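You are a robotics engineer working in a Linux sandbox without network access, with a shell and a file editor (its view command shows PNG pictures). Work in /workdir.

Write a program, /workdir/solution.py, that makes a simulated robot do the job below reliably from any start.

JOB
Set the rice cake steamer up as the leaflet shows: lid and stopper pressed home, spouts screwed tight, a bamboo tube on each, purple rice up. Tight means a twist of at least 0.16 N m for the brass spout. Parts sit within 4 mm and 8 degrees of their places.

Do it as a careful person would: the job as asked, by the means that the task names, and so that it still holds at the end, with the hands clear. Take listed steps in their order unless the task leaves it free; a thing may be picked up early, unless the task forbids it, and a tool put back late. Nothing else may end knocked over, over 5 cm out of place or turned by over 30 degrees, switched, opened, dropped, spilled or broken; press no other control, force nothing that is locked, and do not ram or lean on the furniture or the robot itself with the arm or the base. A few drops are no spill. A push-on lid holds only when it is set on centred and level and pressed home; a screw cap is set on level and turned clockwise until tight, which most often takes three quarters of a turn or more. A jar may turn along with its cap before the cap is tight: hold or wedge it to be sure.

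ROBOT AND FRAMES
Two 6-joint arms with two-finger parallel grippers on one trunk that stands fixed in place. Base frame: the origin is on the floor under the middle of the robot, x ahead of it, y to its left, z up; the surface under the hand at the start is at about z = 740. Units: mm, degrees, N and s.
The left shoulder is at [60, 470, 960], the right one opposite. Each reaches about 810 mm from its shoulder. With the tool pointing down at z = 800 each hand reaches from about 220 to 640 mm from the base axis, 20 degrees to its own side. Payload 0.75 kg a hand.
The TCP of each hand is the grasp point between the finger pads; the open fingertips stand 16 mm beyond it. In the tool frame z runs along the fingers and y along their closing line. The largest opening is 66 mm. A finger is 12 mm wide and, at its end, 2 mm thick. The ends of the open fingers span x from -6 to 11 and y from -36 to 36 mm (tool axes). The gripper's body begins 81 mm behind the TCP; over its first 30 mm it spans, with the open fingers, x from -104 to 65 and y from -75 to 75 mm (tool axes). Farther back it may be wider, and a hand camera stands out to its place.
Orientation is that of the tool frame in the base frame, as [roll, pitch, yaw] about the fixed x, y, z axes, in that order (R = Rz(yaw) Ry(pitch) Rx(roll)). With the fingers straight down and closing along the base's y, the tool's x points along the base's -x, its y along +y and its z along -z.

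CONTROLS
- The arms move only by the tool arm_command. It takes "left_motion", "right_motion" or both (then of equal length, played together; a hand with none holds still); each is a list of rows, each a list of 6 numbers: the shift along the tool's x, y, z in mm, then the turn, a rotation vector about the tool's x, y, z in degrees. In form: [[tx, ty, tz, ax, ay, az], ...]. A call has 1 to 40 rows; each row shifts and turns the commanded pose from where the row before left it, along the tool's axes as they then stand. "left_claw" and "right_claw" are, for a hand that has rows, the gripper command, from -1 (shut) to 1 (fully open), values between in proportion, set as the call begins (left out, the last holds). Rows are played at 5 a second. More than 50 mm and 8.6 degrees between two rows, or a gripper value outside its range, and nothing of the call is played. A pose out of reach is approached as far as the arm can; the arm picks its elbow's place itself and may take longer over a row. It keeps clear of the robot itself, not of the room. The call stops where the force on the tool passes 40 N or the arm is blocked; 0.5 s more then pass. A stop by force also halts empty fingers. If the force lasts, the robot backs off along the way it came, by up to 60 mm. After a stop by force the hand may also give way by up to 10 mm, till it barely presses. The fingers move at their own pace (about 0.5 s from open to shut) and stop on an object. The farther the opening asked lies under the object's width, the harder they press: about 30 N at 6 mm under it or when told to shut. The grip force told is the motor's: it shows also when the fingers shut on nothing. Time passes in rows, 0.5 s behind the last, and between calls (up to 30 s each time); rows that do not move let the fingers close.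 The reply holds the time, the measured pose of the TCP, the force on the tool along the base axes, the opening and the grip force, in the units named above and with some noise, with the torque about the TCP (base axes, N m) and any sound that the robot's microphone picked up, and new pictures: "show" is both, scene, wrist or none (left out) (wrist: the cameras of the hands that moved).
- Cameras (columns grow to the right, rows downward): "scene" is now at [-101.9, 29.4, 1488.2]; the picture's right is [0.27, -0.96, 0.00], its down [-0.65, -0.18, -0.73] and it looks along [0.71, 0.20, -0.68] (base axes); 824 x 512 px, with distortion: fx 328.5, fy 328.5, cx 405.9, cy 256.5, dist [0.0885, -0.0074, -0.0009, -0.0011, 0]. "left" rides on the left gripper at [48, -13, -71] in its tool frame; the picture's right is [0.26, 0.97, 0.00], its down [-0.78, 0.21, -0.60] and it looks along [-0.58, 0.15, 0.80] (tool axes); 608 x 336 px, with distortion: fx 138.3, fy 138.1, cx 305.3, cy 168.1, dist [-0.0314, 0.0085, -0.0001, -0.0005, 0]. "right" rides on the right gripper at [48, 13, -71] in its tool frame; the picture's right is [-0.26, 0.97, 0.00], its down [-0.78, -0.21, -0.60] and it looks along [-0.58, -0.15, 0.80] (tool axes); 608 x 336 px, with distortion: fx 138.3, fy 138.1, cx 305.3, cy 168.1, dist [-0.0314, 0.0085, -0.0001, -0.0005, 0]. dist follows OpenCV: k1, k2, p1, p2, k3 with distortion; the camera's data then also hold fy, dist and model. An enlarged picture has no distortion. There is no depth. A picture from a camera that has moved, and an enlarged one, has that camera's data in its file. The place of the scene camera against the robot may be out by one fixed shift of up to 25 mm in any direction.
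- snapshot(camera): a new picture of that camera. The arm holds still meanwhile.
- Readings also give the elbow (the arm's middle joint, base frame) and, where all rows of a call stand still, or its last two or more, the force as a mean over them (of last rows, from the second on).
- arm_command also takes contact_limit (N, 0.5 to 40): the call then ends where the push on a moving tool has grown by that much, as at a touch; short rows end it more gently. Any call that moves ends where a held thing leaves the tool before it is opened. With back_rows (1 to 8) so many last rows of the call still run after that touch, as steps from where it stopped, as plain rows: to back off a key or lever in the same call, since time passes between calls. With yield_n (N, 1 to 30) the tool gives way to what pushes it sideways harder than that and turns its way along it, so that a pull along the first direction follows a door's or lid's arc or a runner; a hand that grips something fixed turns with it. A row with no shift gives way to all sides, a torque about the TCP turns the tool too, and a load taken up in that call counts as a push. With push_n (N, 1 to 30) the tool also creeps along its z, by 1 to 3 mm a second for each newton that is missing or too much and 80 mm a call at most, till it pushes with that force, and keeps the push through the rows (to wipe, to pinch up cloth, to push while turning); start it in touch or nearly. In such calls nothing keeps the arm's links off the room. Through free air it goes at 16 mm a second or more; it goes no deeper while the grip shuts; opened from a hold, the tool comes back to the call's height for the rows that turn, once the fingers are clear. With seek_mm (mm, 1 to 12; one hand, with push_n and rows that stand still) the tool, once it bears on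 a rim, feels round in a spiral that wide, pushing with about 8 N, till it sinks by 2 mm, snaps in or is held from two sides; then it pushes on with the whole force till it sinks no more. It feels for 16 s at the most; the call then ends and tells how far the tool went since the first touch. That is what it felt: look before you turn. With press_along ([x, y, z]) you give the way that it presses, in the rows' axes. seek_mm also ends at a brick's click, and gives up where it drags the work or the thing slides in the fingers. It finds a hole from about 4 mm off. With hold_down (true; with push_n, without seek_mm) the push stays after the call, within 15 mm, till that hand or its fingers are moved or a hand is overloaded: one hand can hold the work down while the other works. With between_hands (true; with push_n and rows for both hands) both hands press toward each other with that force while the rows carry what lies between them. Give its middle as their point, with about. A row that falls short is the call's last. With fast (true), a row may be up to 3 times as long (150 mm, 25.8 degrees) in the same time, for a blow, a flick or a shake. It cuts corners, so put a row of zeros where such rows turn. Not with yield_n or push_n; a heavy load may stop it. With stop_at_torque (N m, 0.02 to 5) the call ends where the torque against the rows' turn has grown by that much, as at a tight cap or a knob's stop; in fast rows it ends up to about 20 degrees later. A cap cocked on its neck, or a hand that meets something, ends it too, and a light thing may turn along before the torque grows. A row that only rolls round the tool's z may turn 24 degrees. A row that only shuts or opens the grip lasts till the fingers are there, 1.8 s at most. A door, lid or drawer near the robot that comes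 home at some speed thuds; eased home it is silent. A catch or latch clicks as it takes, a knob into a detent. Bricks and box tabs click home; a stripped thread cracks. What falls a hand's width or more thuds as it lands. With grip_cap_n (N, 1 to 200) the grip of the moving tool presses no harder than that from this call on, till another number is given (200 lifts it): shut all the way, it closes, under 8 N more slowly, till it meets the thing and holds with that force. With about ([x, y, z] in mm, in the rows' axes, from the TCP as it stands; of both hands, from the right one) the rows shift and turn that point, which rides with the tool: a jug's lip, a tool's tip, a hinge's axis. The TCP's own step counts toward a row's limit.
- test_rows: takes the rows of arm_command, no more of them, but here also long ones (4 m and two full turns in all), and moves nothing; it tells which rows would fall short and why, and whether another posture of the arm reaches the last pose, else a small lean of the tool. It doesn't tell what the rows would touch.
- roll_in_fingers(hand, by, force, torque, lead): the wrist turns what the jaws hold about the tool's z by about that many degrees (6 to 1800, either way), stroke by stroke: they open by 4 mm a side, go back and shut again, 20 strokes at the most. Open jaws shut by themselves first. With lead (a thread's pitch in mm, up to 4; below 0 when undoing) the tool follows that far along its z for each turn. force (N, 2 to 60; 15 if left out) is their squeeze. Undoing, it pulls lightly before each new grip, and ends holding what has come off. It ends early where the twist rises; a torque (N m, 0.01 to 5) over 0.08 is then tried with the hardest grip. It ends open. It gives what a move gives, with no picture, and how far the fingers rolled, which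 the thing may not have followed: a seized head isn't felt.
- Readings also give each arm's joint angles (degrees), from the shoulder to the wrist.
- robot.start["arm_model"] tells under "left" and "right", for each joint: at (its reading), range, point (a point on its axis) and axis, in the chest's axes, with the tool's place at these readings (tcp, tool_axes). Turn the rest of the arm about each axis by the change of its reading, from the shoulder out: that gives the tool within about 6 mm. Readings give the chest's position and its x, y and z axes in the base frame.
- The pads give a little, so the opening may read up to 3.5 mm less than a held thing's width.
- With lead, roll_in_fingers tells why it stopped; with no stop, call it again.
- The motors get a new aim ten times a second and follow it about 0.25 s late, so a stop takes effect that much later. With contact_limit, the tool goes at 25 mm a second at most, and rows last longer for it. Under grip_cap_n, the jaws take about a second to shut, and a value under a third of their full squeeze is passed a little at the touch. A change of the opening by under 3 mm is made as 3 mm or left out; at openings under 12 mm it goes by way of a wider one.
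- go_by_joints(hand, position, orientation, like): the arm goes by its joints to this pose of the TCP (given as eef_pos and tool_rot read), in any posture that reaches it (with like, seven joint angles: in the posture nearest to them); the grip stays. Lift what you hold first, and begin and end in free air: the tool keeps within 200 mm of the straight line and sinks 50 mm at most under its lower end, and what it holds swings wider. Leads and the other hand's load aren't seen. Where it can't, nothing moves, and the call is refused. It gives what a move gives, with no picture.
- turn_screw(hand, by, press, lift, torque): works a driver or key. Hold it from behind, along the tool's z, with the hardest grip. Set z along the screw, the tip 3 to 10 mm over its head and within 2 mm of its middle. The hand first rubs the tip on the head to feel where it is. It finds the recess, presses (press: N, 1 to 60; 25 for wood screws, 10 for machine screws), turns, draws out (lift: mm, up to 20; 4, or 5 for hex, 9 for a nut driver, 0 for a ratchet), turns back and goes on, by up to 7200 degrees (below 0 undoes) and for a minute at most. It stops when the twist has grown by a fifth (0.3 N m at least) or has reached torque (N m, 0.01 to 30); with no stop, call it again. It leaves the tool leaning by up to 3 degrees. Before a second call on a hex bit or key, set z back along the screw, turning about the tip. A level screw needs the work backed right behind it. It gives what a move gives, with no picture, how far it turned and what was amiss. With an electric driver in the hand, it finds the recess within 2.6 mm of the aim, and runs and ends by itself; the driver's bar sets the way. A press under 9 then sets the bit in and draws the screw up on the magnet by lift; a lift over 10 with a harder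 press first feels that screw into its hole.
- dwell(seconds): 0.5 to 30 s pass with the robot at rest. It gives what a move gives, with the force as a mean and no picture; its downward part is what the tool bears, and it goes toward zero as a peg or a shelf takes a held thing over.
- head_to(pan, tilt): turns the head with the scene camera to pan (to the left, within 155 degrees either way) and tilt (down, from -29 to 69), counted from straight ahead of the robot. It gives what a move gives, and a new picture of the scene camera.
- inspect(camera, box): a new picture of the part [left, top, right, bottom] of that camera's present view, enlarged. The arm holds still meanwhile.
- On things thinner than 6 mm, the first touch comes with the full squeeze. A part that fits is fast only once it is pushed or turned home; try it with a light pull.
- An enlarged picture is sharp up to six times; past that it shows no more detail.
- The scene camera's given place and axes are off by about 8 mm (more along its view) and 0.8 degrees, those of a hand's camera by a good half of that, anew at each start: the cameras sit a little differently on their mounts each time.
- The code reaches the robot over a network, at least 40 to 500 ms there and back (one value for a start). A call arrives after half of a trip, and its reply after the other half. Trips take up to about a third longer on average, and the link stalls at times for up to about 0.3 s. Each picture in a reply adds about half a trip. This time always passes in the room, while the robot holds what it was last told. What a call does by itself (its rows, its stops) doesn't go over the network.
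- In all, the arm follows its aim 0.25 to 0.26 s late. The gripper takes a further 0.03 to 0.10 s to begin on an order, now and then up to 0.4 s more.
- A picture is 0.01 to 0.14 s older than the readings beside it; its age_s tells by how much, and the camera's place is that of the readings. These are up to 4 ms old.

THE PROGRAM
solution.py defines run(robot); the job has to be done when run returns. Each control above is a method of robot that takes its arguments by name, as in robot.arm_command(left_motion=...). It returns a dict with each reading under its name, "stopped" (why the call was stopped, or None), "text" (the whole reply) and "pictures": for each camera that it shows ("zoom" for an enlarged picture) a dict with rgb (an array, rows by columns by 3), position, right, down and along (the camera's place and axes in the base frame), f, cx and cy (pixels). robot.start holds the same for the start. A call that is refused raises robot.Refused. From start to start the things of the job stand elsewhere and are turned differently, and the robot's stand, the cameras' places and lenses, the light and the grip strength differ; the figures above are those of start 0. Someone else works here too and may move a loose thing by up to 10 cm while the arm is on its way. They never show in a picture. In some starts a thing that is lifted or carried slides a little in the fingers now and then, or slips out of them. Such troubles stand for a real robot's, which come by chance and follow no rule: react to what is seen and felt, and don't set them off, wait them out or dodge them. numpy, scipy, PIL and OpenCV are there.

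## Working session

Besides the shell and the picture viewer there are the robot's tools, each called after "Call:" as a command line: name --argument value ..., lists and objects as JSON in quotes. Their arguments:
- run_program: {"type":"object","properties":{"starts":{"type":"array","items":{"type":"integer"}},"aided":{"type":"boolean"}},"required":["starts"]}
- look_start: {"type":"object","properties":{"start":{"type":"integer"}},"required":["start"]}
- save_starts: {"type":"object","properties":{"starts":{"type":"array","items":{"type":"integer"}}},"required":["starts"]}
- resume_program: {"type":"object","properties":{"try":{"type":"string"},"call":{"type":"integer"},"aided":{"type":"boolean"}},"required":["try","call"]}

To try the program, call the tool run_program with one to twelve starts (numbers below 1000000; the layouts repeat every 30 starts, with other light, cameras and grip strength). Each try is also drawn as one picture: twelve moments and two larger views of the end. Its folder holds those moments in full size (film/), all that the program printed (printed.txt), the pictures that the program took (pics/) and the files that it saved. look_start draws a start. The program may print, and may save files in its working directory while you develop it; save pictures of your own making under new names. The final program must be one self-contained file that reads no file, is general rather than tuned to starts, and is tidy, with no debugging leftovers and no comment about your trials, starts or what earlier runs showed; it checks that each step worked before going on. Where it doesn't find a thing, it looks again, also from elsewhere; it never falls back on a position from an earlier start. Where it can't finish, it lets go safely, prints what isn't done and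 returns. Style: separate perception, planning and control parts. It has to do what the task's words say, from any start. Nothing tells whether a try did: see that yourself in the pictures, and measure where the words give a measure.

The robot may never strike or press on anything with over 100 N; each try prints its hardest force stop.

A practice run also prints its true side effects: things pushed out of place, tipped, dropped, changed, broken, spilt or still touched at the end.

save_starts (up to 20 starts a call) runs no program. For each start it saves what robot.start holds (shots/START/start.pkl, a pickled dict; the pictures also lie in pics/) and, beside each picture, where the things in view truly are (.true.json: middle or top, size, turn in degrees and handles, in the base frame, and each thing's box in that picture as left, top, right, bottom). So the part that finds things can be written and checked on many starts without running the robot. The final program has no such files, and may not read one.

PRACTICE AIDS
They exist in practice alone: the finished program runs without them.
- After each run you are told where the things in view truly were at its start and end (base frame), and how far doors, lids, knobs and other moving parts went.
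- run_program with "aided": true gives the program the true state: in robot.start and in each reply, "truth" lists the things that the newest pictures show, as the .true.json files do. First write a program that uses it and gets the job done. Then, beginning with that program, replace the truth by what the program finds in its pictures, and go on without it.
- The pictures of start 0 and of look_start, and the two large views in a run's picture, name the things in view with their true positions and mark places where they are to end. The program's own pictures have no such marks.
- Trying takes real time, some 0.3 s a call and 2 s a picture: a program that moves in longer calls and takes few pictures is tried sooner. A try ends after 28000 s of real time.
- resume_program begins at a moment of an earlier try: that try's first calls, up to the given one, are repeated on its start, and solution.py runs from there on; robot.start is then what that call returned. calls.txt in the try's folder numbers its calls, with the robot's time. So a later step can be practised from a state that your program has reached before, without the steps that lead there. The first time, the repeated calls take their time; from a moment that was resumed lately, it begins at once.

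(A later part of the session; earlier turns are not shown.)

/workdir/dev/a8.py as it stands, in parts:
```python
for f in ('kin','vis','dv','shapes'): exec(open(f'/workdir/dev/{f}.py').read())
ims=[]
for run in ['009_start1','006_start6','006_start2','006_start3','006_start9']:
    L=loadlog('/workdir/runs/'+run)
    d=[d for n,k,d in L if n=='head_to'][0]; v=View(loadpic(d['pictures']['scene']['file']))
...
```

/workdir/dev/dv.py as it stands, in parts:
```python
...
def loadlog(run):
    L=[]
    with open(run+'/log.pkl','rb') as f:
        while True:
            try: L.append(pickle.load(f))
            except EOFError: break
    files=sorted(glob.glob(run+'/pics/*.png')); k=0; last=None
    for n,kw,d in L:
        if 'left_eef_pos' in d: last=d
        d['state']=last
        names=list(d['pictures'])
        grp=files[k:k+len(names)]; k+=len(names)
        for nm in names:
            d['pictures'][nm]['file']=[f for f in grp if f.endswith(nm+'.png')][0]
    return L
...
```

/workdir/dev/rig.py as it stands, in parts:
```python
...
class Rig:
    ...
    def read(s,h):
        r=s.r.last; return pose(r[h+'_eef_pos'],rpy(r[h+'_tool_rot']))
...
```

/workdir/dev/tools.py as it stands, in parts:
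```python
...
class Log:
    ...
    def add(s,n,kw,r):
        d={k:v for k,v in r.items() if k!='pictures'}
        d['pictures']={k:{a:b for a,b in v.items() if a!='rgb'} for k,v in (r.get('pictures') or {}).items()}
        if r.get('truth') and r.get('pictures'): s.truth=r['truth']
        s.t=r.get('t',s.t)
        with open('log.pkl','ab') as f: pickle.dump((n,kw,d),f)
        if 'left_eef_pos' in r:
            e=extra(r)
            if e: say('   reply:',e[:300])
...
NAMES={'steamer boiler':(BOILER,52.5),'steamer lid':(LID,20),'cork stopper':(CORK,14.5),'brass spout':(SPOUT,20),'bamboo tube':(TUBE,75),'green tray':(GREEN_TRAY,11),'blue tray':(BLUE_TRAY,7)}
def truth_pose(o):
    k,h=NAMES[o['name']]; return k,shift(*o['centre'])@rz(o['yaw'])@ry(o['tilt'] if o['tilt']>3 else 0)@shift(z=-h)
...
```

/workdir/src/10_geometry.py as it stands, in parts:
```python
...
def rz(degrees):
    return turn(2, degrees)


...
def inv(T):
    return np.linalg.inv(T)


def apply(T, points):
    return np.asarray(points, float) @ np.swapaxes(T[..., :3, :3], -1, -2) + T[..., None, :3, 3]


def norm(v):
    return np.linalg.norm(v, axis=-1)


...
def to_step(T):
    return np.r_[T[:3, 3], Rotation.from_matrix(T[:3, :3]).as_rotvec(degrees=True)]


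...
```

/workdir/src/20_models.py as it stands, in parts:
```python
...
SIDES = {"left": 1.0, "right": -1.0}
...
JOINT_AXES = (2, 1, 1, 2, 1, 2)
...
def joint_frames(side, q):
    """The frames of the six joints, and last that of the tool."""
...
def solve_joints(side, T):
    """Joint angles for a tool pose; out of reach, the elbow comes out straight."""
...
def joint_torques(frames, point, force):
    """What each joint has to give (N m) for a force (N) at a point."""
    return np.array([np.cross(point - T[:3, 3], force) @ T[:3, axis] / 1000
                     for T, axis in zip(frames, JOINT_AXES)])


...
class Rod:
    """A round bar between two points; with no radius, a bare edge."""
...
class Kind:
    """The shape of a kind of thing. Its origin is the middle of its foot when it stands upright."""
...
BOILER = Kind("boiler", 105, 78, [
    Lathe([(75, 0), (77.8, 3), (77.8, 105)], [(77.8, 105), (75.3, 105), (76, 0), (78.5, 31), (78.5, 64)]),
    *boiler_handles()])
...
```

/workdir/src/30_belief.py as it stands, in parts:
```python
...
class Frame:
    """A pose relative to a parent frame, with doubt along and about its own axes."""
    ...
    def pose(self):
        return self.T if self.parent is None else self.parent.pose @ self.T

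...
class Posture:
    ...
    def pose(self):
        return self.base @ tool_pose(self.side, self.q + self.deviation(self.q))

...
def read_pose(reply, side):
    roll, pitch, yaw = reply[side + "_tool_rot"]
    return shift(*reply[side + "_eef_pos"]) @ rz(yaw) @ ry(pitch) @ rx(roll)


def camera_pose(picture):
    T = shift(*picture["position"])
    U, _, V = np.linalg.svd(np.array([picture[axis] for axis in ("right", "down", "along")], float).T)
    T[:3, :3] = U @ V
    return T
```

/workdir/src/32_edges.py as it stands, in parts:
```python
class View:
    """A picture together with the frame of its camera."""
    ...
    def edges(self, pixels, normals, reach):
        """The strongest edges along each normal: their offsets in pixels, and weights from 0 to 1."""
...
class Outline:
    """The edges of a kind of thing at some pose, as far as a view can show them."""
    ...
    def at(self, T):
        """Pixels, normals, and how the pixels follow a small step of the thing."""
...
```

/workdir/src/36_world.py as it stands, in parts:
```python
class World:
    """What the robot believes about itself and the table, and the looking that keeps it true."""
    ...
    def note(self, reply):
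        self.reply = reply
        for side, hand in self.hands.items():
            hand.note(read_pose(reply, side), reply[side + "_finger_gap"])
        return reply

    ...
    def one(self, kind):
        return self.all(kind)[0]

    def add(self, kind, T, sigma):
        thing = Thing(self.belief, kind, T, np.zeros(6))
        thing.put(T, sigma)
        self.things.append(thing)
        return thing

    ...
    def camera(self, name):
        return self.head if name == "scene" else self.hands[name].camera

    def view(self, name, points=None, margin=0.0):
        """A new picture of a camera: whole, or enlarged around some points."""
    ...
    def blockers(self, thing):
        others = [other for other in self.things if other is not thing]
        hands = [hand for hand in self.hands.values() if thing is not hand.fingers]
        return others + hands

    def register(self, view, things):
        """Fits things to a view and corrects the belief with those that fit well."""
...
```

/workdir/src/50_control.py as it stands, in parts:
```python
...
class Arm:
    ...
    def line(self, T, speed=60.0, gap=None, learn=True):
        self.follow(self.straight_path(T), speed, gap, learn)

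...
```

View /workdir/viz/m.png

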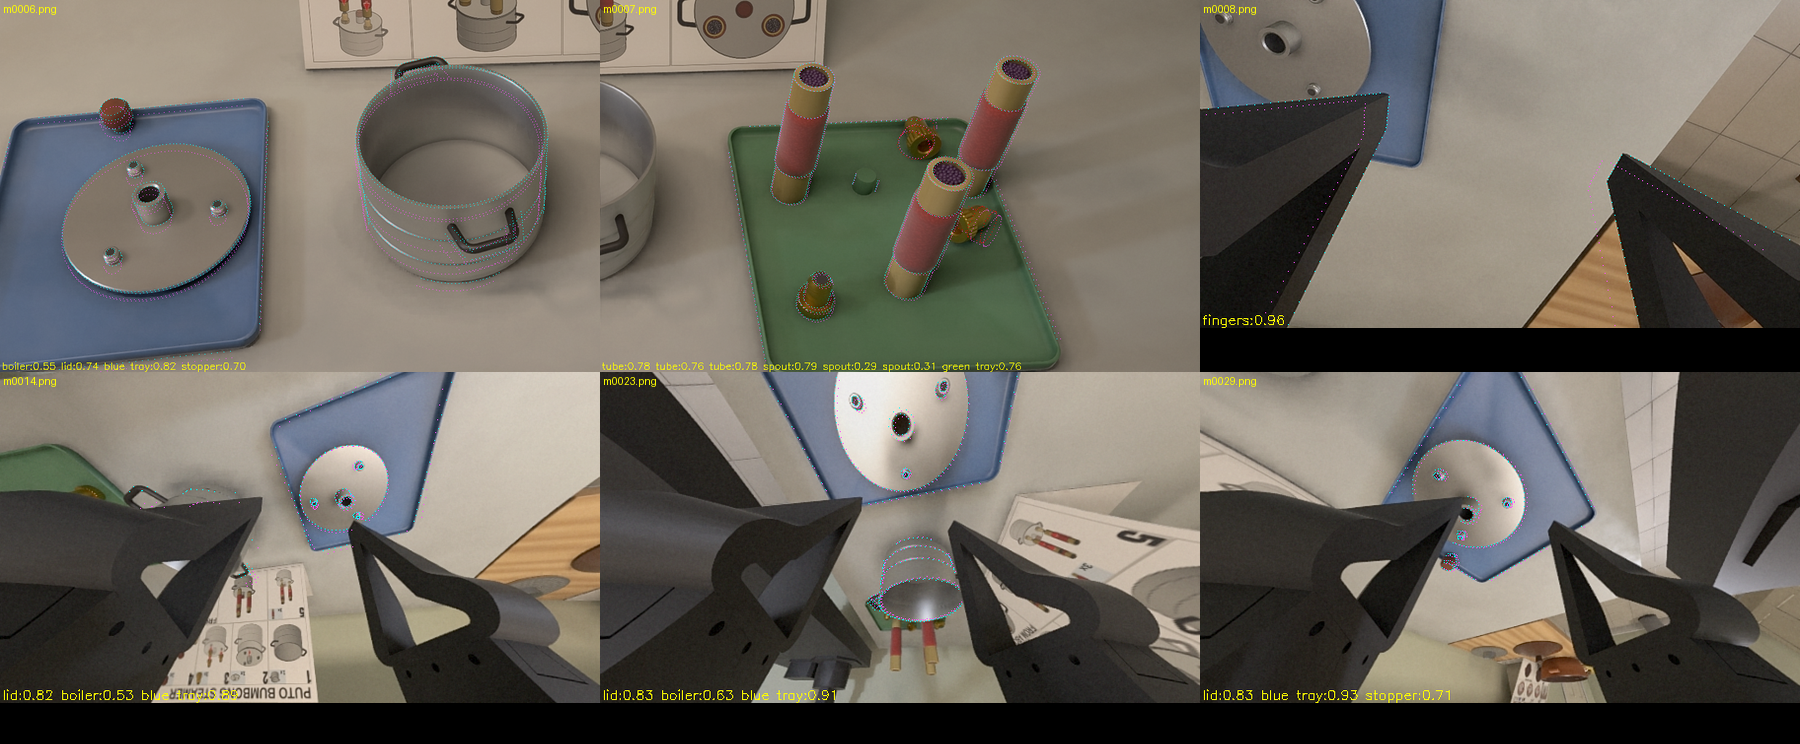

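Call:
run_program --starts '[6,3]' --aided true

```text
start 6: the program ran to its end; ended at 155 s after 111 calls; force stops 0; side effects: none; picture: runs/011_start6/film.png
truly, at the start (base frame, mm): steamer boiler middle [422.0, 35.0, 792.0], turned 18.0 degrees; bamboo tube middle [447.0, -172.0, 819.0], turned 93.0 degrees; bamboo tube middle [454.0, -340.0, 819.0], turned 167.0 degrees; bamboo tube middle [344.0, -259.0, 819.0], turned 82.0 degrees; steamer lid middle [408.0, 298.0, 764.0], turned -178.0 degrees; cork stopper middle [520.0, 359.0, 758.0], turned -112.0 degrees; brass spout middle [322.0, -178.0, 764.0], turned 93.0 degrees; brass spout middle [401.0, -326.0, 757.0], turned 46.0 degrees; brass spout middle [505.0, -304.0, 757.0], turned -35.0 degrees; green tray middle [390.0, -245.0, 751.0], turned -87.0 degrees; blue tray middle [403.0, 325.0, 747.0], turned -83.0 degrees; leaflet middle [699.0, -16.0, 873.0], turned -88.0 degrees
truly, at the end (base frame, mm): steamer boiler middle [422.0, 35.0, 792.0], turned 18.0 degrees; bamboo tube middle [447.0, -172.0, 819.0], turned 93.0 degrees; bamboo tube middle [454.0, -340.0, 819.0], turned 167.0 degrees; bamboo tube middle [344.0, -259.0, 819.0], turned 82.0 degrees; steamer lid middle [408.0, 298.0, 764.0], turned -178.0 degrees; cork stopper middle [520.0, 359.0, 758.0], turned -112.0 degrees; brass spout middle [322.0, -178.0, 764.0], turned 93.0 degrees; brass spout middle [401.0, -326.0, 757.0], turned 46.0 degrees; brass spout middle [505.0, -304.0, 757.0], turned -35.0 degrees; green tray middle [390.0, -245.0, 751.0], turned -87.0 degrees; leaflet middle [699.0, -16.0, 873.0], turned -88.0 degrees; blue tray middle [403.0, 325.0, 747.0], turned -83.0 degrees

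start 3: the program ran to its end; ended at 138 s after 111 calls; force stops 0; side effects: none; picture: runs/011_start3/film.png
truly, at the start (base frame, mm): steamer boiler middle [523.0, 79.0, 792.0], turned 8.0 degrees; bamboo tube middle [543.0, -191.0, 819.0], turned 98.0 degrees; bamboo tube middle [604.0, -251.0, 819.0], turned -7.0 degrees; bamboo tube middle [507.0, -327.0, 819.0], turned -45.0 degrees; steamer lid middle [447.0, 358.0, 764.0], turned -85.0 degrees; cork stopper middle [588.0, 371.0, 758.0], turned -157.0 degrees; brass spout middle [419.0, -209.0, 764.0], turned 98.0 degrees; brass spout middle [378.0, -258.0, 757.0], turned 113.0 degrees; brass spout middle [561.0, -355.0, 757.0], turned -174.0 degrees; blue tray middle [482.0, 362.0, 747.0], turned -85.0 degrees; green tray middle [493.0, -269.0, 751.0], turned -82.0 degrees
truly, at the end (base frame, mm): steamer boiler middle [523.0, 79.0, 792.0], turned 8.0 degrees; bamboo tube middle [543.0, -191.0, 819.0], turned 98.0 degrees; bamboo tube middle [604.0, -251.0, 819.0], turned -7.0 degrees; bamboo tube middle [507.0, -327.0, 819.0], turned -45.0 degrees; steamer lid middle [447.0, 358.0, 764.0], turned -85.0 degrees; cork stopper middle [588.0, 371.0, 758.0], turned -157.0 degrees; brass spout middle [419.0, -209.0, 764.0], turned 98.0 degrees; brass spout middle [378.0, -258.0, 757.0], turned 113.0 degrees; brass spout middle [561.0, -355.0, 757.0], turned -174.0 degrees; green tray middle [493.0, -269.0, 751.0], turned -82.0 degrees; blue tray middle [482.0, 362.0, 747.0], turned -85.0 degrees; leaflet middle [792.0, 49.0, 873.0], turned -100.0 degrees
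```

```bash
cd /workdir; cat > /tmp/st.py <<'E'
import pickle,numpy as np
from PIL import Image
import cv2
im=np.full((4*260,6*300,3),255,np.uint8)
F=np.array([0.2, 1.07, 0.52, 0.25, 0.3, 0.33])
for r,(run,k) in enumerate([(a,b) for a in ('011_start6','011_start3') for b in (0,1)]):
    D=pickle.load(open(f'runs/{run}/steps.pkl','rb'))[k]; t=D[:,0]-D[0,0]
    for j in range(6):
        X=lambda t:(j*300+5+t/t[-1]*290); Y=lambda v:r*260+130-v/F[j]*48
        a=D[:,1+j]-D[0,1+j]; q=D[:,7+j]-D[0,7+j]
        cv2.line(im,(j*300,r*260+130),(j*300+295,r*260+130),(200,200,200))
        cv2.polylines(im,[np.c_[np.repeat(X(t),2)[:-1],np.repeat(Y(a),2)[1:]].astype(np.int32)],False,(0,0,255))
        cv2.polylines(im,[np.c_[X(t),Y(q)].astype(np.int32)],False,(255,0,0))
Image.fromarray(im).save('viz/m.png')
E
python3 /tmp/st.py
```

```text
(no output)
```

View /workdir/viz/m.png

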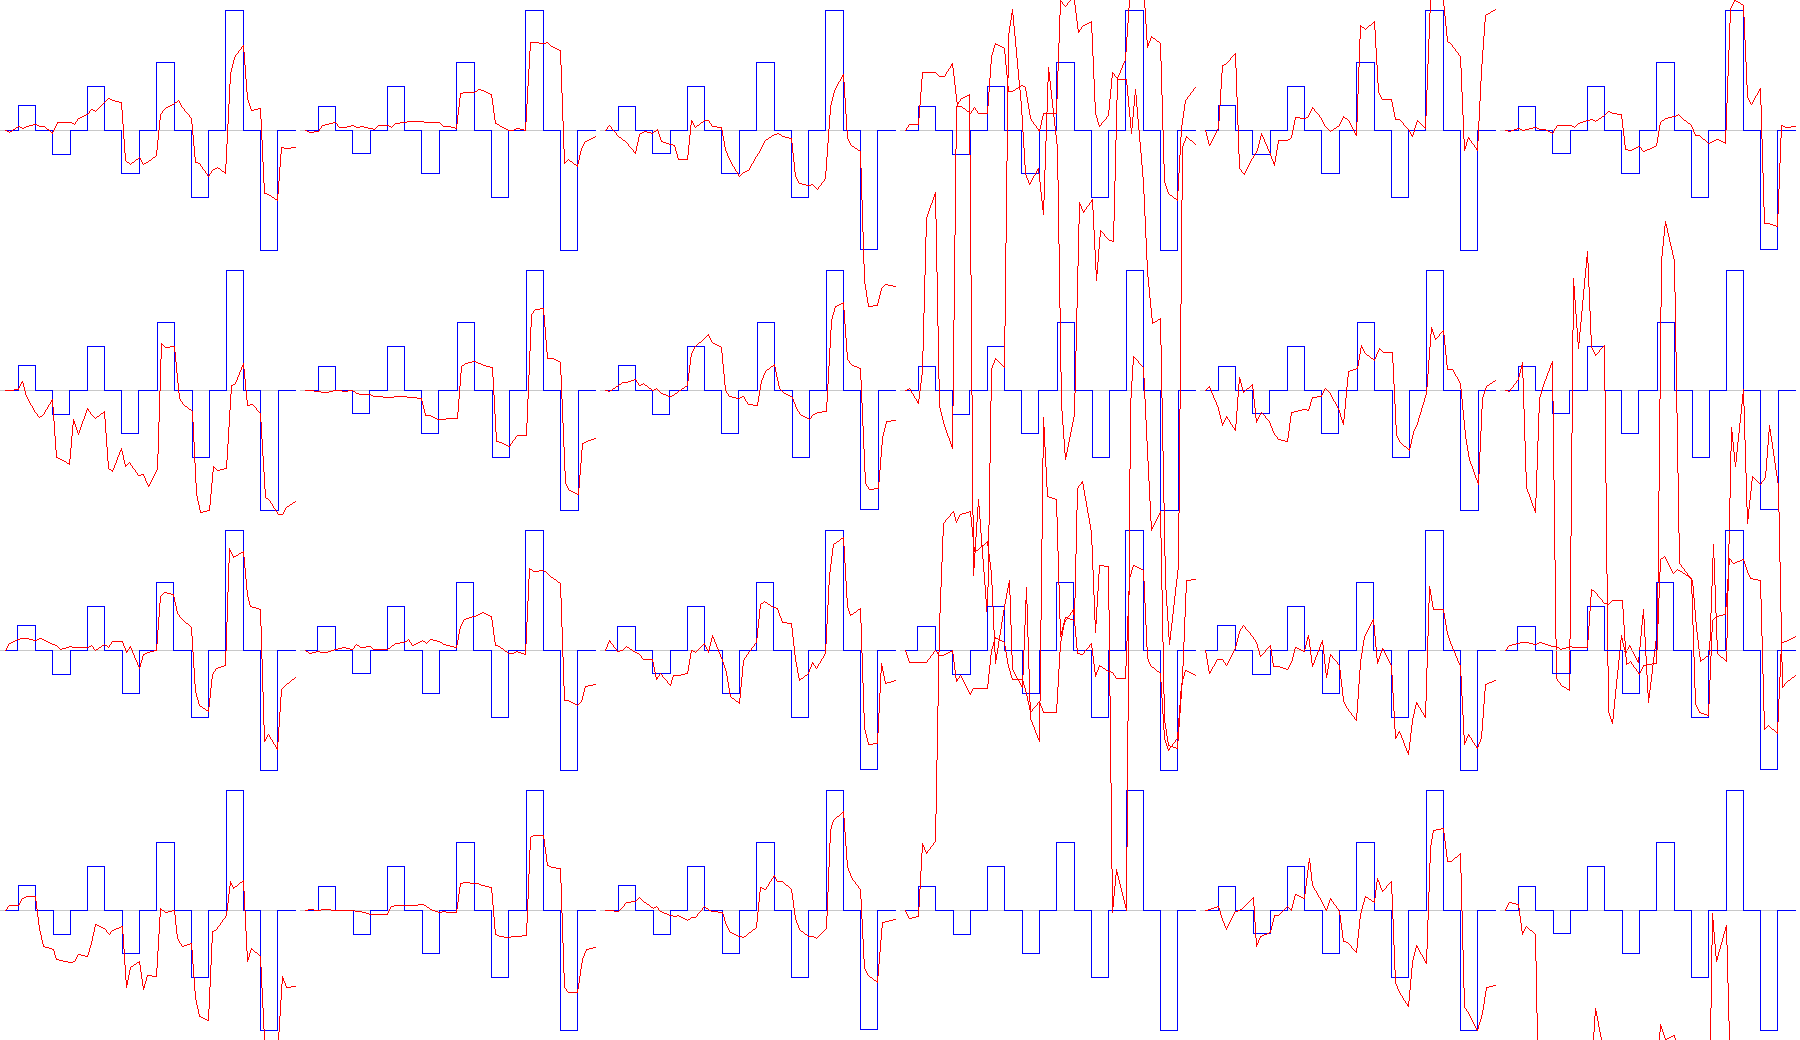

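```bash
cd /workdir; cat src/10_geometry.py src/20_models.py src/30_belief.py > /tmp/lib.py; cat > /tmp/st2.py <<'E'
exec(open('/tmp/lib.py').read())
import pickle
np.set_printoptions(precision=2,suppress=True,linewidth=200)
L=[]
f=open('runs/011_start6/log.pkl','rb')
while 1:
    try: L.append(pickle.load(f))
    except EOFError: break
D=pickle.load(open('runs/011_start6/steps.pkl','rb'))[0]
for (n,kw,d),row in zip(L[9:45],D):
    print(d['t'],d['left_eef_pos'],d['left_tool_rot'],np.array(d['left_joint angles'])[[0,1,3,4,5,6]],solve_joints('left',read_pose(d,'left')),row[1:7]-D[0,1:7])
E
python3 /tmp/st2.py
```

```text
22.5 [418.3, 90.0, 962.2] [-179.7, 0.1, 150.1] [46.6 35.2 56.5  0.2 88.1 16.6] [-46.58  35.15  56.52  -0.26  88.15 -16.68] [0. 0. 0. 0. 0. 0.]
23.5 [418.4, 89.9, 962.4] [-179.7, 0.2, 150.1] [46.6 35.2 56.4  0.2 88.2 16.6] [-46.6   35.1   56.57  -0.23  88.05 -16.69] [0. 0. 0. 0. 0. 0.]
25.4 [418.6, 90.0, 962.9] [-179.7, 0.2, 150.1] [46.6 35.2 56.4  0.2 88.2 16.6] [-46.57  35.11  56.46  -0.23  88.16 -16.66] [0. 0. 0. 0. 0. 0.]
26.3 [418.4, 91.5, 961.8] [179.9, -0.2, 150.1] [46.6 35.3 56.3  0.  88.6 16.6] [-46.58  35.25  56.42   0.04  88.55 -16.68] [0.1  0.53 0.26 0.12 0.15 0.16]
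27.3 [418.5, 91.5, 961.8] [179.9, -0.2, 150.1] [46.6 35.3 56.3  0.  88.6 16.6] [-46.57  35.27  56.39   0.04  88.56 -16.67] [0.1  0.53 0.26 0.12 0.15 0.16]
29.2 [418.7, 91.4, 961.9] [179.9, -0.2, 150.1] [46.6 35.4 56.2  0.  88.7 16.6] [-46.56  35.33  56.27   0.04  88.62 -16.66] [0.1  0.53 0.26 0.12 0.15 0.16]
30.1 [419.8, 90.0, 961.9] [-179.9, 0.4, 150.1] [46.6 35.4 56.3  0.  88.  16.6] [-46.57  35.21  56.47   0.02  87.9  -16.67] [0. 0. 0. 0. 0. 0.]
31.1 [419.8, 90.0, 961.7] [-179.9, 0.4, 150.1] [46.6 35.4 56.3  0.  88.  16.6] [-46.57  35.21  56.51   0.02  87.87 -16.67] [0. 0. 0. 0. 0. 0.]
33.0 [419.6, 90.2, 961.4] [180.0, 0.3, 150.1] [46.6 35.4 56.4  0.  88.  16.6] [-46.6   35.26  56.49   0.09  87.97 -16.7 ] [0. 0. 0. 0. 0. 0.]
34.0 [419.1, 90.2, 961.7] [-179.8, 0.2, 150.1] [46.6 35.4 56.3  0.1 88.2 16.6] [-46.55  35.2   56.53  -0.13  88.02 -16.65] [-0.1  -0.53 -0.26 -0.12 -0.15 -0.16]
34.9 [419.2, 90.1, 962.1] [-179.8, 0.2, 150.1] [46.6 35.4 56.2  0.1 88.2 16.6] [-46.55  35.23  56.4   -0.13  88.12 -16.65] [-0.1  -0.53 -0.26 -0.12 -0.15 -0.16]
36.8 [419.5, 89.6, 962.8] [-179.7, 0.4, 150.1] [46.6 35.3 56.1  0.2 88.1 16.6] [-46.55  35.18  56.36  -0.17  87.99 -16.65] [-0.1  -0.53 -0.26 -0.12 -0.15 -0.16]
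37.8 [419.7, 89.4, 963.0] [-179.7, 0.5, 150.1] [46.6 35.3 56.1  0.1 88.1 16.6] [-46.56  35.16  56.35  -0.14  87.92 -16.66] [0. 0. 0. 0. 0. 0.]
38.7 [419.8, 89.5, 963.0] [-179.7, 0.4, 150.1] [46.6 35.3 56.1  0.1 88.1 16.6] [-46.54  35.25  56.2   -0.17  88.08 -16.63] [0. 0. 0. 0. 0. 0.]
40.6 [419.9, 89.6, 963.0] [-179.7, 0.4, 150.1] [46.5 35.3 56.1  0.1 88.1 16.6] [-46.52  35.25  56.2   -0.17  88.08 -16.61] [0. 0. 0. 0. 0. 0.]
41.5 [419.7, 91.6, 961.1] [179.9, 0.1, 150.1] [46.5 35.4 56.4 -0.1 88.3 16.5] [-46.5   35.21  56.62   0.12  88.1  -16.6 ] [0.18 0.96 0.47 0.23 0.27 0.3 ]
42.5 [419.7, 91.8, 960.8] [179.8, 0.0, 150.1] [46.5 35.4 56.4 -0.1 88.3 16.5] [-46.51  35.29  56.54   0.19  88.22 -16.62] [0.18 0.96 0.47 0.23 0.27 0.3 ]
44.4 [419.7, 92.2, 960.2] [179.8, -0.1, 150.1] [46.5 35.5 56.4 -0.1 88.3 16.5] [-46.47  35.31  56.63   0.16  88.22 -16.57] [0.18 0.96 0.47 0.23 0.27 0.3 ]
45.3 [419.2, 91.8, 960.0] [-180.0, -0.2, 150.1] [46.5 35.5 56.4  0.  88.3 16.5] [-46.45  35.33  56.63  -0.06  88.23 -16.55] [0. 0. 0. 0. 0. 0.]
46.2 [419.2, 91.7, 960.2] [-180.0, -0.2, 150.1] [46.5 35.5 56.4  0.1 88.3 16.5] [-46.46  35.35  56.56  -0.06  88.28 -16.56] [0. 0. 0. 0. 0. 0.]
48.2 [419.4, 91.5, 960.4] [-180.0, -0.1, 150.1] [46.5 35.5 56.3  0.1 88.3 16.5] [-46.47  35.33  56.55  -0.03  88.22 -16.57] [0. 0. 0. 0. 0. 0.]
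49.1 [418.5, 89.2, 961.9] [-179.9, 0.2, 150.1] [46.7 35.5 56.1  0.1 88.2 16.7] [-46.71  35.31  56.31  -0.04  88.17 -16.81] [-0.18 -0.96 -0.47 -0.23 -0.27 -0.3 ]
50.0 [418.4, 88.3, 962.5] [-179.7, 0.3, 150.1] [46.7 35.4 56.   0.2 88.2 16.8] [-46.73  35.32  56.18  -0.2   88.13 -16.82] [-0.18 -0.96 -0.47 -0.23 -0.27 -0.3 ]
52.1 [418.7, 88.0, 963.4] [-179.6, 0.4, 150.1] [46.7 35.4 55.9  0.2 88.2 16.8] [-46.7   35.31  56.02  -0.27  88.17 -16.79] [-0.18 -0.96 -0.47 -0.23 -0.27 -0.3 ]
53.0 [418.5, 88.3, 963.8] [-179.7, 0.4, 150.1] [46.7 35.4 55.8  0.2 88.4 16.7] [-46.73  35.24  56.06  -0.17  88.23 -16.82] [0. 0. 0. 0. 0. 0.]
54.0 [418.6, 88.4, 963.7] [-179.7, 0.4, 150.1] [46.7 35.4 55.8  0.2 88.3 16.7] [-46.71  35.24  56.08  -0.17  88.21 -16.81] [0. 0. 0. 0. 0. 0.]
55.9 [418.6, 88.7, 963.4] [-179.7, 0.4, 150.1] [46.7 35.4 55.9  0.2 88.3 16.7] [-46.69  35.18  56.24  -0.17  88.11 -16.79] [0. 0. 0. 0. 0. 0.]
56.8 [419.4, 93.1, 956.0] [179.3, -0.9, 150.1] [46.5 36.  56.2 -0.4 88.8 16.5] [-46.52  35.96  56.3    0.41  88.8  -16.63] [0.28 1.5  0.73 0.35 0.42 0.46]
57.7 [419.3, 93.4, 955.3] [179.3, -1.0, 150.1] [46.5 36.1 56.2 -0.4 88.9 16.5] [-46.49  35.98  56.4    0.39  88.78 -16.6 ] [0.28 1.5  0.73 0.35 0.42 0.46]
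59.7 [419.3, 94.0, 954.9] [179.2, -1.1, 150.1] [46.5 36.2 56.3 -0.4 88.9 16.5] [-46.48  35.98  56.47   0.45  88.83 -16.58] [0.28 1.5  0.73 0.35 0.42 0.46]
60.6 [419.9, 92.5, 954.3] [179.5, -0.8, 150.1] [46.5 36.2 56.3 -0.3 88.5 16.5] [-46.46  36.04  56.48   0.25  88.39 -16.57] [0. 0. 0. 0. 0. 0.]
61.5 [420.0, 92.2, 954.6] [179.5, -0.7, 150.1] [46.5 36.1 56.3 -0.3 88.4 16.5] [-46.49  36.03  56.45   0.28  88.34 -16.6 ] [0. 0. 0. 0. 0. 0.]
63.5 [419.8, 91.9, 955.4] [179.5, -0.6, 150.1] [46.5 36.1 56.2 -0.2 88.4 16.5] [-46.54  35.95  56.43   0.31  88.34 -16.65] [0. 0. 0. 0. 0. 0.]
64.4 [418.7, 88.2, 963.5] [-179.7, 0.4, 150.0] [46.7 35.4 55.9  0.2 88.3 16.7] [-46.72  35.3   56.02  -0.17  88.21 -16.72] [-0.28 -1.5  -0.73 -0.35 -0.42 -0.46]
65.3 [418.7, 87.8, 964.3] [-179.6, 0.5, 150.0] [46.7 35.4 55.8  0.2 88.3 16.7] [-46.73  35.25  55.94  -0.24  88.21 -16.72] [-0.28 -1.5  -0.73 -0.35 -0.42 -0.46]
67.3 [418.7, 87.4, 965.4] [-179.6, 0.7, 150.0] [46.8 35.3 55.7  0.2 88.3 16.7] [-46.78  35.15  55.92  -0.18  88.15 -16.77] [-0.28 -1.5  -0.73 -0.35 -0.42 -0.46]
```

```bash
cd /workdir; cat > /tmp/st3.py <<'E'
exec(open('/tmp/lib.py').read())
import pickle
np.set_printoptions(precision=2,suppress=True,linewidth=200)
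def load(run):
    L=[];f=open(f'runs/{run}/log.pkl','rb')
    while 1:
        try: L.append(pickle.load(f))
        except EOFError: return L
for run in ('011_start6','011_start3'):
  L=load(run)
  for k,side in enumerate(('left','right')):
    D=pickle.load(open(f'runs/{run}/steps.pkl','rb'))[k]; S=[d for n,kw,d in L if n=='arm_command' and side+'_motion' in kw][-len(D):]
    Q=np.array([d[side+'_joint angles'] for d in S])[:,[0,1,3,4,5,6]]*np.where(np.isin(range(6),(0,3,5)),-SIDES[side],1)
    E=D[:,1:7]-Q; print(run,side,Q[0],'mean e',E.mean(0),'sd',E.std(0))
    for j,o in ((4,[1,2]),(3,[0,5]),(3,[0,1,2])):
        A=np.c_[E[:,o],np.ones(len(E))]; c=np.linalg.lstsq(A,E[:,j],rcond=None)[0]; print('   ',j,o,c,np.std(E[:,j]-A@c).round(2))
    tq=np.array([joint_torques(joint_frames(side,q),np.array(d[side+'_eef_pos']),np.array(d[side+'_force']))+np.array([T[:3,a] for T,a in zip(joint_frames(side,q),JOINT_AXES)])@d[side+'_ft_torque'] for q,d in zip(Q,S)])
    A=np.c_[E,np.ones(len(E))]; c=np.linalg.lstsq(A,tq,rcond=None)[0]; print(c.T,np.std(tq-A@c,0))
    if side=='right' and run=='011_start6':
        for a,q,r in list(zip(D[:,1:7],Q,D[:,7:13]))[:30:3]: print(a,q,r)
E
python3 /tmp/st3.py
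```

```text
011_start6 left [-46.6  35.2  56.5  -0.2  88.1 -16.6] mean e [ 0.06 -1.44 -0.27  0.01 -0.07  0.01] sd [0.13 0.85 0.48 0.14 0.26 0.17]
    4 [1, 2] [ 0.27 -0.41  0.2 ] 0.13
    3 [0, 5] [0.03 0.35 0.  ] 0.12
    3 [0, 1, 2] [-0.47  0.14  0.04  0.25] 0.11
[[-0.13 -0.03  0.05 -0.38  0.16  0.08 -0.01]
 [-1.46  0.03 -0.79  0.56 -1.34  0.01 -0.01]
 [-2.91  0.8  -1.43  1.09 -2.63 -0.07  0.9 ]
 [-0.19 -0.02  0.02 -0.19  0.08  0.06 -0.  ]
 [-1.9   0.69 -0.92  0.71 -1.72 -0.06  0.79]
 [-0.05 -0.    0.   -0.01 -0.    0.03 -0.  ]] [0.27 0.25 0.36 0.1  0.21 0.02]
011_start6 right [ 23.1  -6.4 119.6  -7.8  17.6   9.5] mean e [ 0.12 -1.04 -0.21 -0.45 -0.23  0.52] sd [0.15 0.63 0.31 0.78 0.22 0.87]
    4 [1, 2] [0.24 0.01 0.02] 0.15
    3 [0, 5] [ 0.74 -0.95 -0.05] 0.11
    3 [0, 1, 2] [-5.3   0.81  0.43  1.13] 0.54
[[ 0.84 -0.09 -0.28 -0.28 -0.02 -0.28 -0.23]
 [ 0.72 -0.66 -0.45 -0.12 -0.15 -0.1  -0.77]
 [-0.41 -0.16 -0.57  0.05 -0.4   0.18 -0.39]
 [ 0.22 -0.04 -0.04 -0.09 -0.02 -0.09 -0.08]
 [-0.3  -0.03 -0.23  0.03 -0.19  0.09 -0.13]
 [ 0.12 -0.02  0.   -0.06 -0.02 -0.07 -0.04]] [0.26 0.2  0.28 0.03 0.11 0.02]
[ 23.07  -7.64 119.4   -7.93  17.35   9.52] [ 23.1  -6.4 119.6  -7.8  17.6   9.5] [ 23.14  -6.47 119.72  -8.11  17.56   9.91]
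[ 23.17  -7.1  119.66  -7.8   17.5    9.69] [ 23.1  -6.4 119.6  -7.6  17.4   9.6] [ 23.18  -6.53 119.8   -8.01  17.34  10.1 ]
[ 23.07  -7.64 119.4   -7.93  17.35   9.52] [ 23.1  -6.4 119.7  -8.5  17.6  10.2] [ 23.03  -6.49 119.77  -8.19  17.63   9.86]
[ 22.97  -8.17 119.14  -8.05  17.2    9.36] [ 22.9  -6.4 119.6  -6.5  17.5   7.8] [ 22.86  -6.56 119.74  -6.63  17.36   7.93]
[ 23.07  -7.64 119.4   -7.93  17.35   9.52] [ 23.   -6.5 119.5  -8.8  17.4  10.4] [ 23.02  -6.6  119.67  -9.07  17.29  10.68]
[ 23.25  -6.67 119.87  -7.7   17.62   9.82] [ 23.   -6.5 120.   -7.9  17.5  10. ] [ 23.04  -6.63 120.12  -8.    17.42  10.21]
[ 23.07  -7.64 119.4   -7.93  17.35   9.52] [ 22.9  -6.5 120.1  -6.5  17.6   8. ] [ 22.82  -6.63 120.33  -6.27  17.43   7.7 ]
[ 22.89  -8.6  118.93  -8.15  17.08   9.22] [ 22.8  -6.9 119.6  -7.   17.6   8.1] [ 22.83  -7.03 119.72  -6.98  17.57   8.09]
[ 23.07  -7.64 119.4   -7.93  17.35   9.52] [ 22.8  -7.  119.5  -7.2  17.5   8.3] [ 22.79  -7.13 119.65  -7.2   17.34   8.4 ]
[ 23.35  -6.14 120.13  -7.58  17.77   9.98] [ 23.3  -5.8 119.7  -8.1  17.8  10.7] [ 23.34  -5.94 119.82  -8.18  17.84  10.8 ]
011_start3 left [-46.5  35.2  56.3   0.1  88.3 -16.7] mean e [-0.   -1.4  -0.37  0.04 -0.07 -0.05] sd [0.11 0.85 0.29 0.13 0.2  0.2 ]
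    4 [1, 2] [ 0.25 -0.31  0.17] 0.13
    3 [0, 5] [ 0.76 -0.01  0.05] 0.11
    3 [0, 1, 2] [-0.07  0.08  0.14  0.21] 0.09
[[ 0.27 -0.17 -0.17 -0.07  0.35  0.18 -0.27]
 [-2.8  -0.09 -0.07 -1.36 -0.32 -0.01  0.07]
 [-4.92  0.57 -0.05 -2.34 -0.94 -0.09  1.02]
 [ 0.14 -0.08 -0.06 -0.01  0.1  -0.   -0.12]
 [-3.05  0.55 -0.1  -1.35 -0.74 -0.03  0.85]
 [-0.12 -0.    0.01  0.08  0.03 -0.   -0.  ]] [0.25 0.23 0.28 0.09 0.18 0.02]
011_start3 right [ 23.2  -6.6 119.8  -9.2  17.7  10.9] mean e [-0.03 -0.94 -0.41 -0.01 -0.21  0.02] sd [0.1  0.69 0.33 0.72 0.22 0.75]
    4 [1, 2] [ 0.46 -0.43  0.05] 0.11
    3 [0, 5] [-0.18 -0.93  0.01] 0.13
    3 [0, 1, 2] [-7.    1.14 -0.48  0.67] 0.39
[[-0.01 -0.07 -0.1   0.88  0.13  0.79 -0.11]
 [ 0.03 -0.47 -0.55  0.2  -0.51  0.15 -0.62]
 [-0.18  0.15 -1.24  0.32 -1.24  0.34 -0.52]
 [ 0.05 -0.06  0.02  0.07  0.03  0.05 -0.03]
 [-0.21  0.13 -0.58  0.09 -0.52  0.12 -0.2 ]
 [ 0.04 -0.05  0.05 -0.05  0.03 -0.05 -0.01]] [0.22 0.24 0.29 0.03 0.11 0.02]
```

```bash
cd /workdir; cat > dev/off.py <<'E'
import glob,json,pickle,sys,os
for f in sorted(glob.glob('/workdir/src/*.py')): exec(open(f).read())
exec(open('/workdir/dev/tools.py').read())
sys.path.insert(0,'/workdir/dev')
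from PIL import Image
Match=_Match
def say(*a): pass
def loadpic(f):
    d=json.load(open(f[:-4]+'.json')); d={k:(np.array(v) if isinstance(v,list) else v) for k,v in d.items()}
    d['rgb']=np.array(Image.open(f).convert('RGB')); d['file']=f; return d
def loadlog(run):
    run=run if '/' in run else '/workdir/runs/'+run; L=[]
    with open(run+'/log.pkl','rb') as f:
        for _ in range(100000):
            try: L.append(pickle.load(f))
            except EOFError: break
    files=sorted(glob.glob(run+'/pics/*.png')); k=0; last=None
    for n,kw,d in L:
        if 'left_eef_pos' in d: last=d
        d['state']=last; names=list(d['pictures']); grp=files[k:k+len(names)]; k+=len(names)
        for nm in names:
            c=[f for f in grp if f.endswith(nm+'.png')]
            if c: d['pictures'][nm]['file']=c[0]
    return L
class Fixed:
    def __init__(s,T): s.pose=T
def plainview(f):
    p=loadpic(f); return View(p,Fixed(camera_pose(p)))
def overlay(view,items,z=1):
    im=cv2.resize((255*(view.rgb/255)**.75).astype(np.uint8),None,fx=z,fy=z,interpolation=cv2.INTER_CUBIC)
    for k,T in items:
        o=Outline(view,k,T)
        if len(o):
            for u,v in ((o.at(T)[0]+.5)*z).astype(int): im[v,u]=(0,255,255)
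    return im
def sheet(ims,cols,f='/workdir/viz/m.png'):
    h=max(i.shape[0] for i in ims); w=max(i.shape[1] for i in ims); rows=-(-len(ims)//cols); o=np.zeros((rows*h,cols*w,3),np.uint8)
    for k,i in enumerate(ims): o[k//cols*h:k//cols*h+i.shape[0],k%cols*w:k%cols*w+i.shape[1]]=i
    Image.fromarray(o).save(f)
def response(view,kind,T):
    o=Outline(view,kind,T); px,n,_=o.at(T); off,w=view.edges(px,n,3); return (w*np.exp(-.5*(off/1.2)**2)).max(1).mean()
E
cat > /tmp/b.py <<'E'
exec(open('/workdir/dev/off.py').read())
V=[]
pot=Kind('b',105,78,BOILER.pieces[:1])
for run in ['006_start6','006_start2','006_start3','006_start9']:
    L=loadlog(run); o=[o for o in [d for n,k,d in L if n=='head_to'][0]['truth'] if o['name']=='steamer boiler'][0]
    v=plainview([d for n,k,d in L if n=='inspect'][0]['pictures']['zoom']['file']); k,T=truth_pose(o)
    m=Match(v,[pot],[T],np.diag(np.square([15,15,15,1,1,.5])),[[]]); print(m.steps,m.scores,norm(m.pose(0)[:3,3]-v.eye)-norm(T[:3,3]-v.eye)); V.append((v,m.pose(0)))
def mk(d):
    path=[(d['x0'],d['y0'],d['z']),(d['x1'],d['y1'],d['z']),(d['x1'],-d['y1'],d['z']),(d['x0'],-d['y0'],d['z'])]
    class P(Lathe):
        def outline(s,e,st): return np.zeros((0,6))
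    return Kind('b',105,78,[P([(75,0),(77.8,105)])]+[Rod(*apply(rz(a),path[i:i+2]),d['r']) for a in (0,180) for i in range(3)])
d=dict(z=80,x1=106.5,y1=20,x0=76,y0=28,r=3.7)
for it in range(4):
    for k in ['z','x1','y1','y0','r']:
        st=np.array([-4,-2,-1,-.5,-.25,0,.25,.5,1,2,4])*(.3 if k=='r' else 1); d[k]+=st[np.argmax([np.mean([response(v,mk({**d,k:d[k]+s}),T) for v,T in V]) for s in st])]
    print(d,[round(response(v,mk(d),T),2) for v,T in V])
sheet([overlay(v,[(pot,T),(mk(d),T)]) for v,T in V],2)
E
timeout 200 python3 /tmp/b.py
```

```text
[-4.7  -3.5  20.03 -0.52  0.66  0.  ] [0.58] -18.356852751258202
[ 1.37 -5.5  11.69 -0.59 -0.42 -0.  ] [0.62] -7.705222855983607
[-1.12 13.43  7.83  0.41  0.12  0.  ] [0.65] -6.687125844237244
[-17.52 -11.56  11.85  -0.94   0.34   0.  ] [0.56] -21.909936593668363
{'z': np.float64(78.0), 'x1': np.float64(106.75), 'y1': np.float64(16.0), 'x0': 76, 'y0': np.float64(26.0), 'r': np.float64(3.7750000000000004)} [np.float64(0.36), np.float64(0.35), np.float64(0.41), np.float64(0.38)]
{'z': np.float64(78.0), 'x1': np.float64(106.75), 'y1': np.float64(16.25), 'x0': 76, 'y0': np.float64(26.0), 'r': np.float64(3.7750000000000004)} [np.float64(0.36), np.float64(0.36), np.float64(0.4), np.float64(0.38)]
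{'z': np.float64(78.0), 'x1': np.float64(106.75), 'y1': np.float64(16.25), 'x0': 76, 'y0': np.float64(26.0), 'r': np.float64(3.7750000000000004)} [np.float64(0.36), np.float64(0.36), np.float64(0.4), np.float64(0.38)]
{'z': np.float64(78.0), 'x1': np.float64(106.75), 'y1': np.float64(16.25), 'x0': 76, 'y0': np.float64(26.0), 'r': np.float64(3.7750000000000004)} [np.float64(0.36), np.float64(0.36), np.float64(0.4), np.float64(0.38)]
```

View /workdir/viz/m.png

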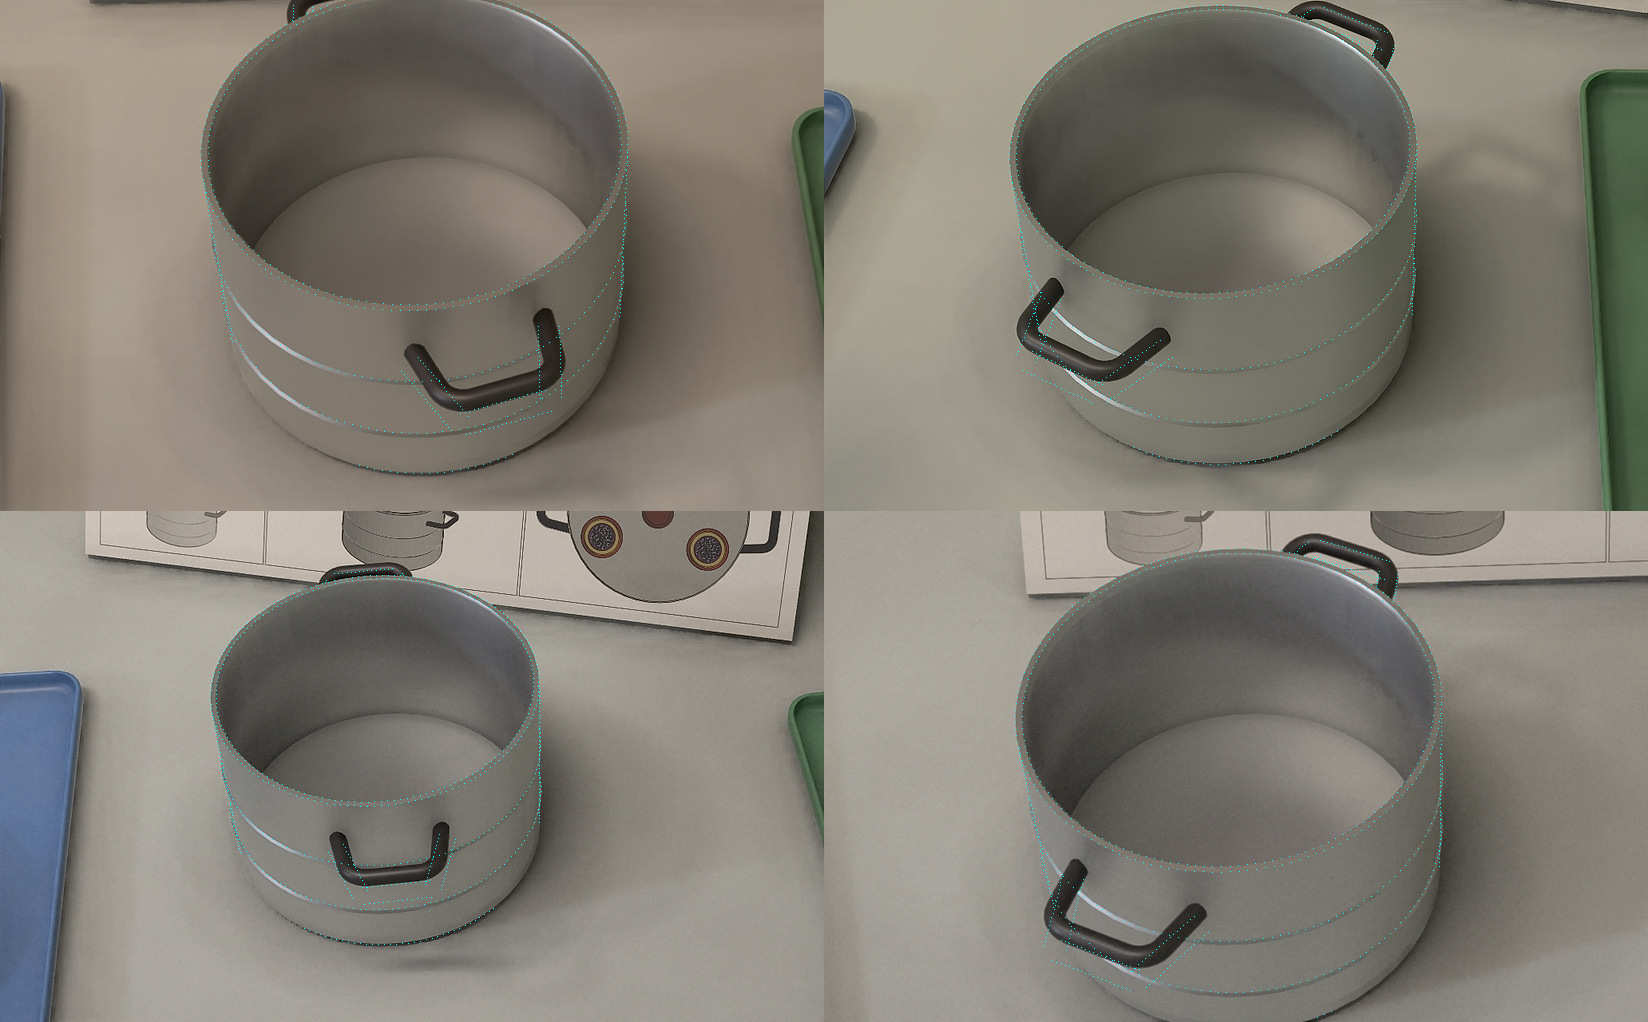

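```bash
cd /workdir; cat > /tmp/b2.py <<'E'
exec(open('/workdir/dev/off.py').read())
class R: pass
out=[]
for run in ['006_start6','006_start2','006_start3','006_start9']:
    L=loadlog(run); r=R(); r.start=dict(L[0][2]); r.start['pictures']={k:loadpic(v['file']) for k,v in r.start['pictures'].items()}
    w=World(r); d=[d for n,k,d in L if n=='head_to'][0]; w.note(d)
    w.head=Frame(w.belief,camera_pose(d['pictures']['scene']),[13,13,16,.7,.7,.7])
    for o in d['truth']:
        if o['name'] in NAMES and o['tilt']<50:
            k,T=truth_pose(o); w.add(k,T,[.3,.3,.4,.1,.1,.3] if o['tilt']<.5 else [.5,.5,1,1.5,1.5,.5])
    use=[t for t in w.things if t.kind is not BOILER]; V=[]
    for n,kw,d in L:
        if 'left_eef_pos' in d: w.note(d)
        if n in('snapshot','inspect'):
            c=kw['camera']; p=loadpic(list(d['pictures'].values())[0]['file']); v=View(p,w.camera(c))
            if c!='scene':
                h=w.hands[c]; h.note(camera_pose(p)@inv(h.mount),h.gap)
                if n=='inspect':
                    if h.gap>30: w.register(v,[h.fingers])
                    continue
            got=w.register(v,use)
            if len(got)>=2 or c=='scene':
                bo=w.one(BOILER); V.append((c,p['file'],v.frame.pose,[(t.kind.name,t.pose) for t in got],len(Outline(v,BOILER,bo.pose,w.blockers(bo))),{s:(h.posture.q.copy(),h.gap) for s,h in w.hands.items()}))
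    V=[(c,f,w.head.pose if c=='scene' else T,*x) for c,f,T,*x in V]
    print(run,len(V),sum(v[4]>100 for v in V),to_step(inv(camera_pose(L[3][2]['pictures']['scene']))@w.head.pose))
    for h in w.hands.values(): print('  ',h.posture.errors,to_step(h.flange.T),to_step(inv(h.mount)@h.camera.T))
    out.append((w.one(BOILER).pose,V))
pickle.dump(out,open('/tmp/cal2.pkl','wb'))
E
time timeout 500 python3 /tmp/b2.py
```

```text
006_start6 41 21 [ 1.25 17.1  10.47  0.46 -0.31  0.43]
   [-7.41 -2.07  3.14 -0.37  1.05 -0.49  1.27 -1.24 -5.99  0.   -0.03 -0.13 -0.05 -0.03 -0.01] [ 0.17  2.26  0.02  0.02 -0.06 -0.03] [-5.92  1.55 -0.9  -0.29 -0.01 -0.11]
   [ 0.92 -0.04  3.49 -0.2   1.15 -0.4   0.34  1.49 -0.16  0.   -0.07 -0.12 -0.49  0.01  0.16] [-0.22 -1.43 -0.67  0.03 -0.05 -0.  ] [ 0.52  4.25 -2.86 -0.28 -0.16 -0.01]
006_start2 27 10 [ 5.66  5.79 -1.04 -0.16  0.11 -0.66]
   [-4.16 -2.87  4.43 -1.05  0.49 -0.12  3.49 -1.4   0.94  0.    0.   -0.08 -0.22 -0.01  0.01] [ 1.22  0.88  0.71 -0.06  0.14  0.01] [-5.37  1.42 -0.75  0.02  0.12  0.08]
   [-7.13  0.72 -0.78 -0.34  0.14 -0.33  1.32 -1.32  0.88  0.   -0.01 -0.03 -0.39  0.09 -0.01] [-1.16 -1.28  0.14  0.07 -0.05  0.01] [-1.79 -1.51  9.99 -0.24 -0.19 -0.04]
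006_start3 37 19 [ 5.43  7.63  0.58  0.35  0.49 -0.25]
   [-3.95  0.74  2.83  0.27 -0.09 -0.08 -1.45 -1.31 -2.47  0.    0.02 -0.01 -0.09  0.01  0.01] [ 0.51  1.23  0.33 -0.06  0.08 -0.02] [-0.85 -5.29 -1.62  0.31  0.18  0.01]
   [ 5.89  1.84  4.05  0.74  1.11 -0.27 -2.38  2.22 -1.13  0.   -0.07 -0.01  0.04 -0.28  0.19] [-0.26 -0.81 -0.03  0.04  0.03 -0.01] [-0.4  -2.49 -5.42 -0.02 -0.18 -0.24]
006_start9 20 12 [ 4.67  3.94 14.89  0.77 -0.46  0.61]
   [-6.54  2.08  2.98  0.85  0.62 -0.65 -2.23 -0.54 -1.56  0.   -0.02 -0.02  0.07  0.26 -0.02] [-0.14 -0.99 -0.08  0.12 -0.07 -0.01] [ 0.71 -2.05 -2.51 -0.09 -0.02 -0.3 ]
   [0. 0. 0. 0. 0. 0. 0. 0. 0. 0. 0. 0. 0. 0. 0.] [0. 0. 0. 0. 0. 0.] [-0. -0.  0.  0.  0. -0.]
real	2m28.663s
user	2m43.383s
sys	0m2.376s
```

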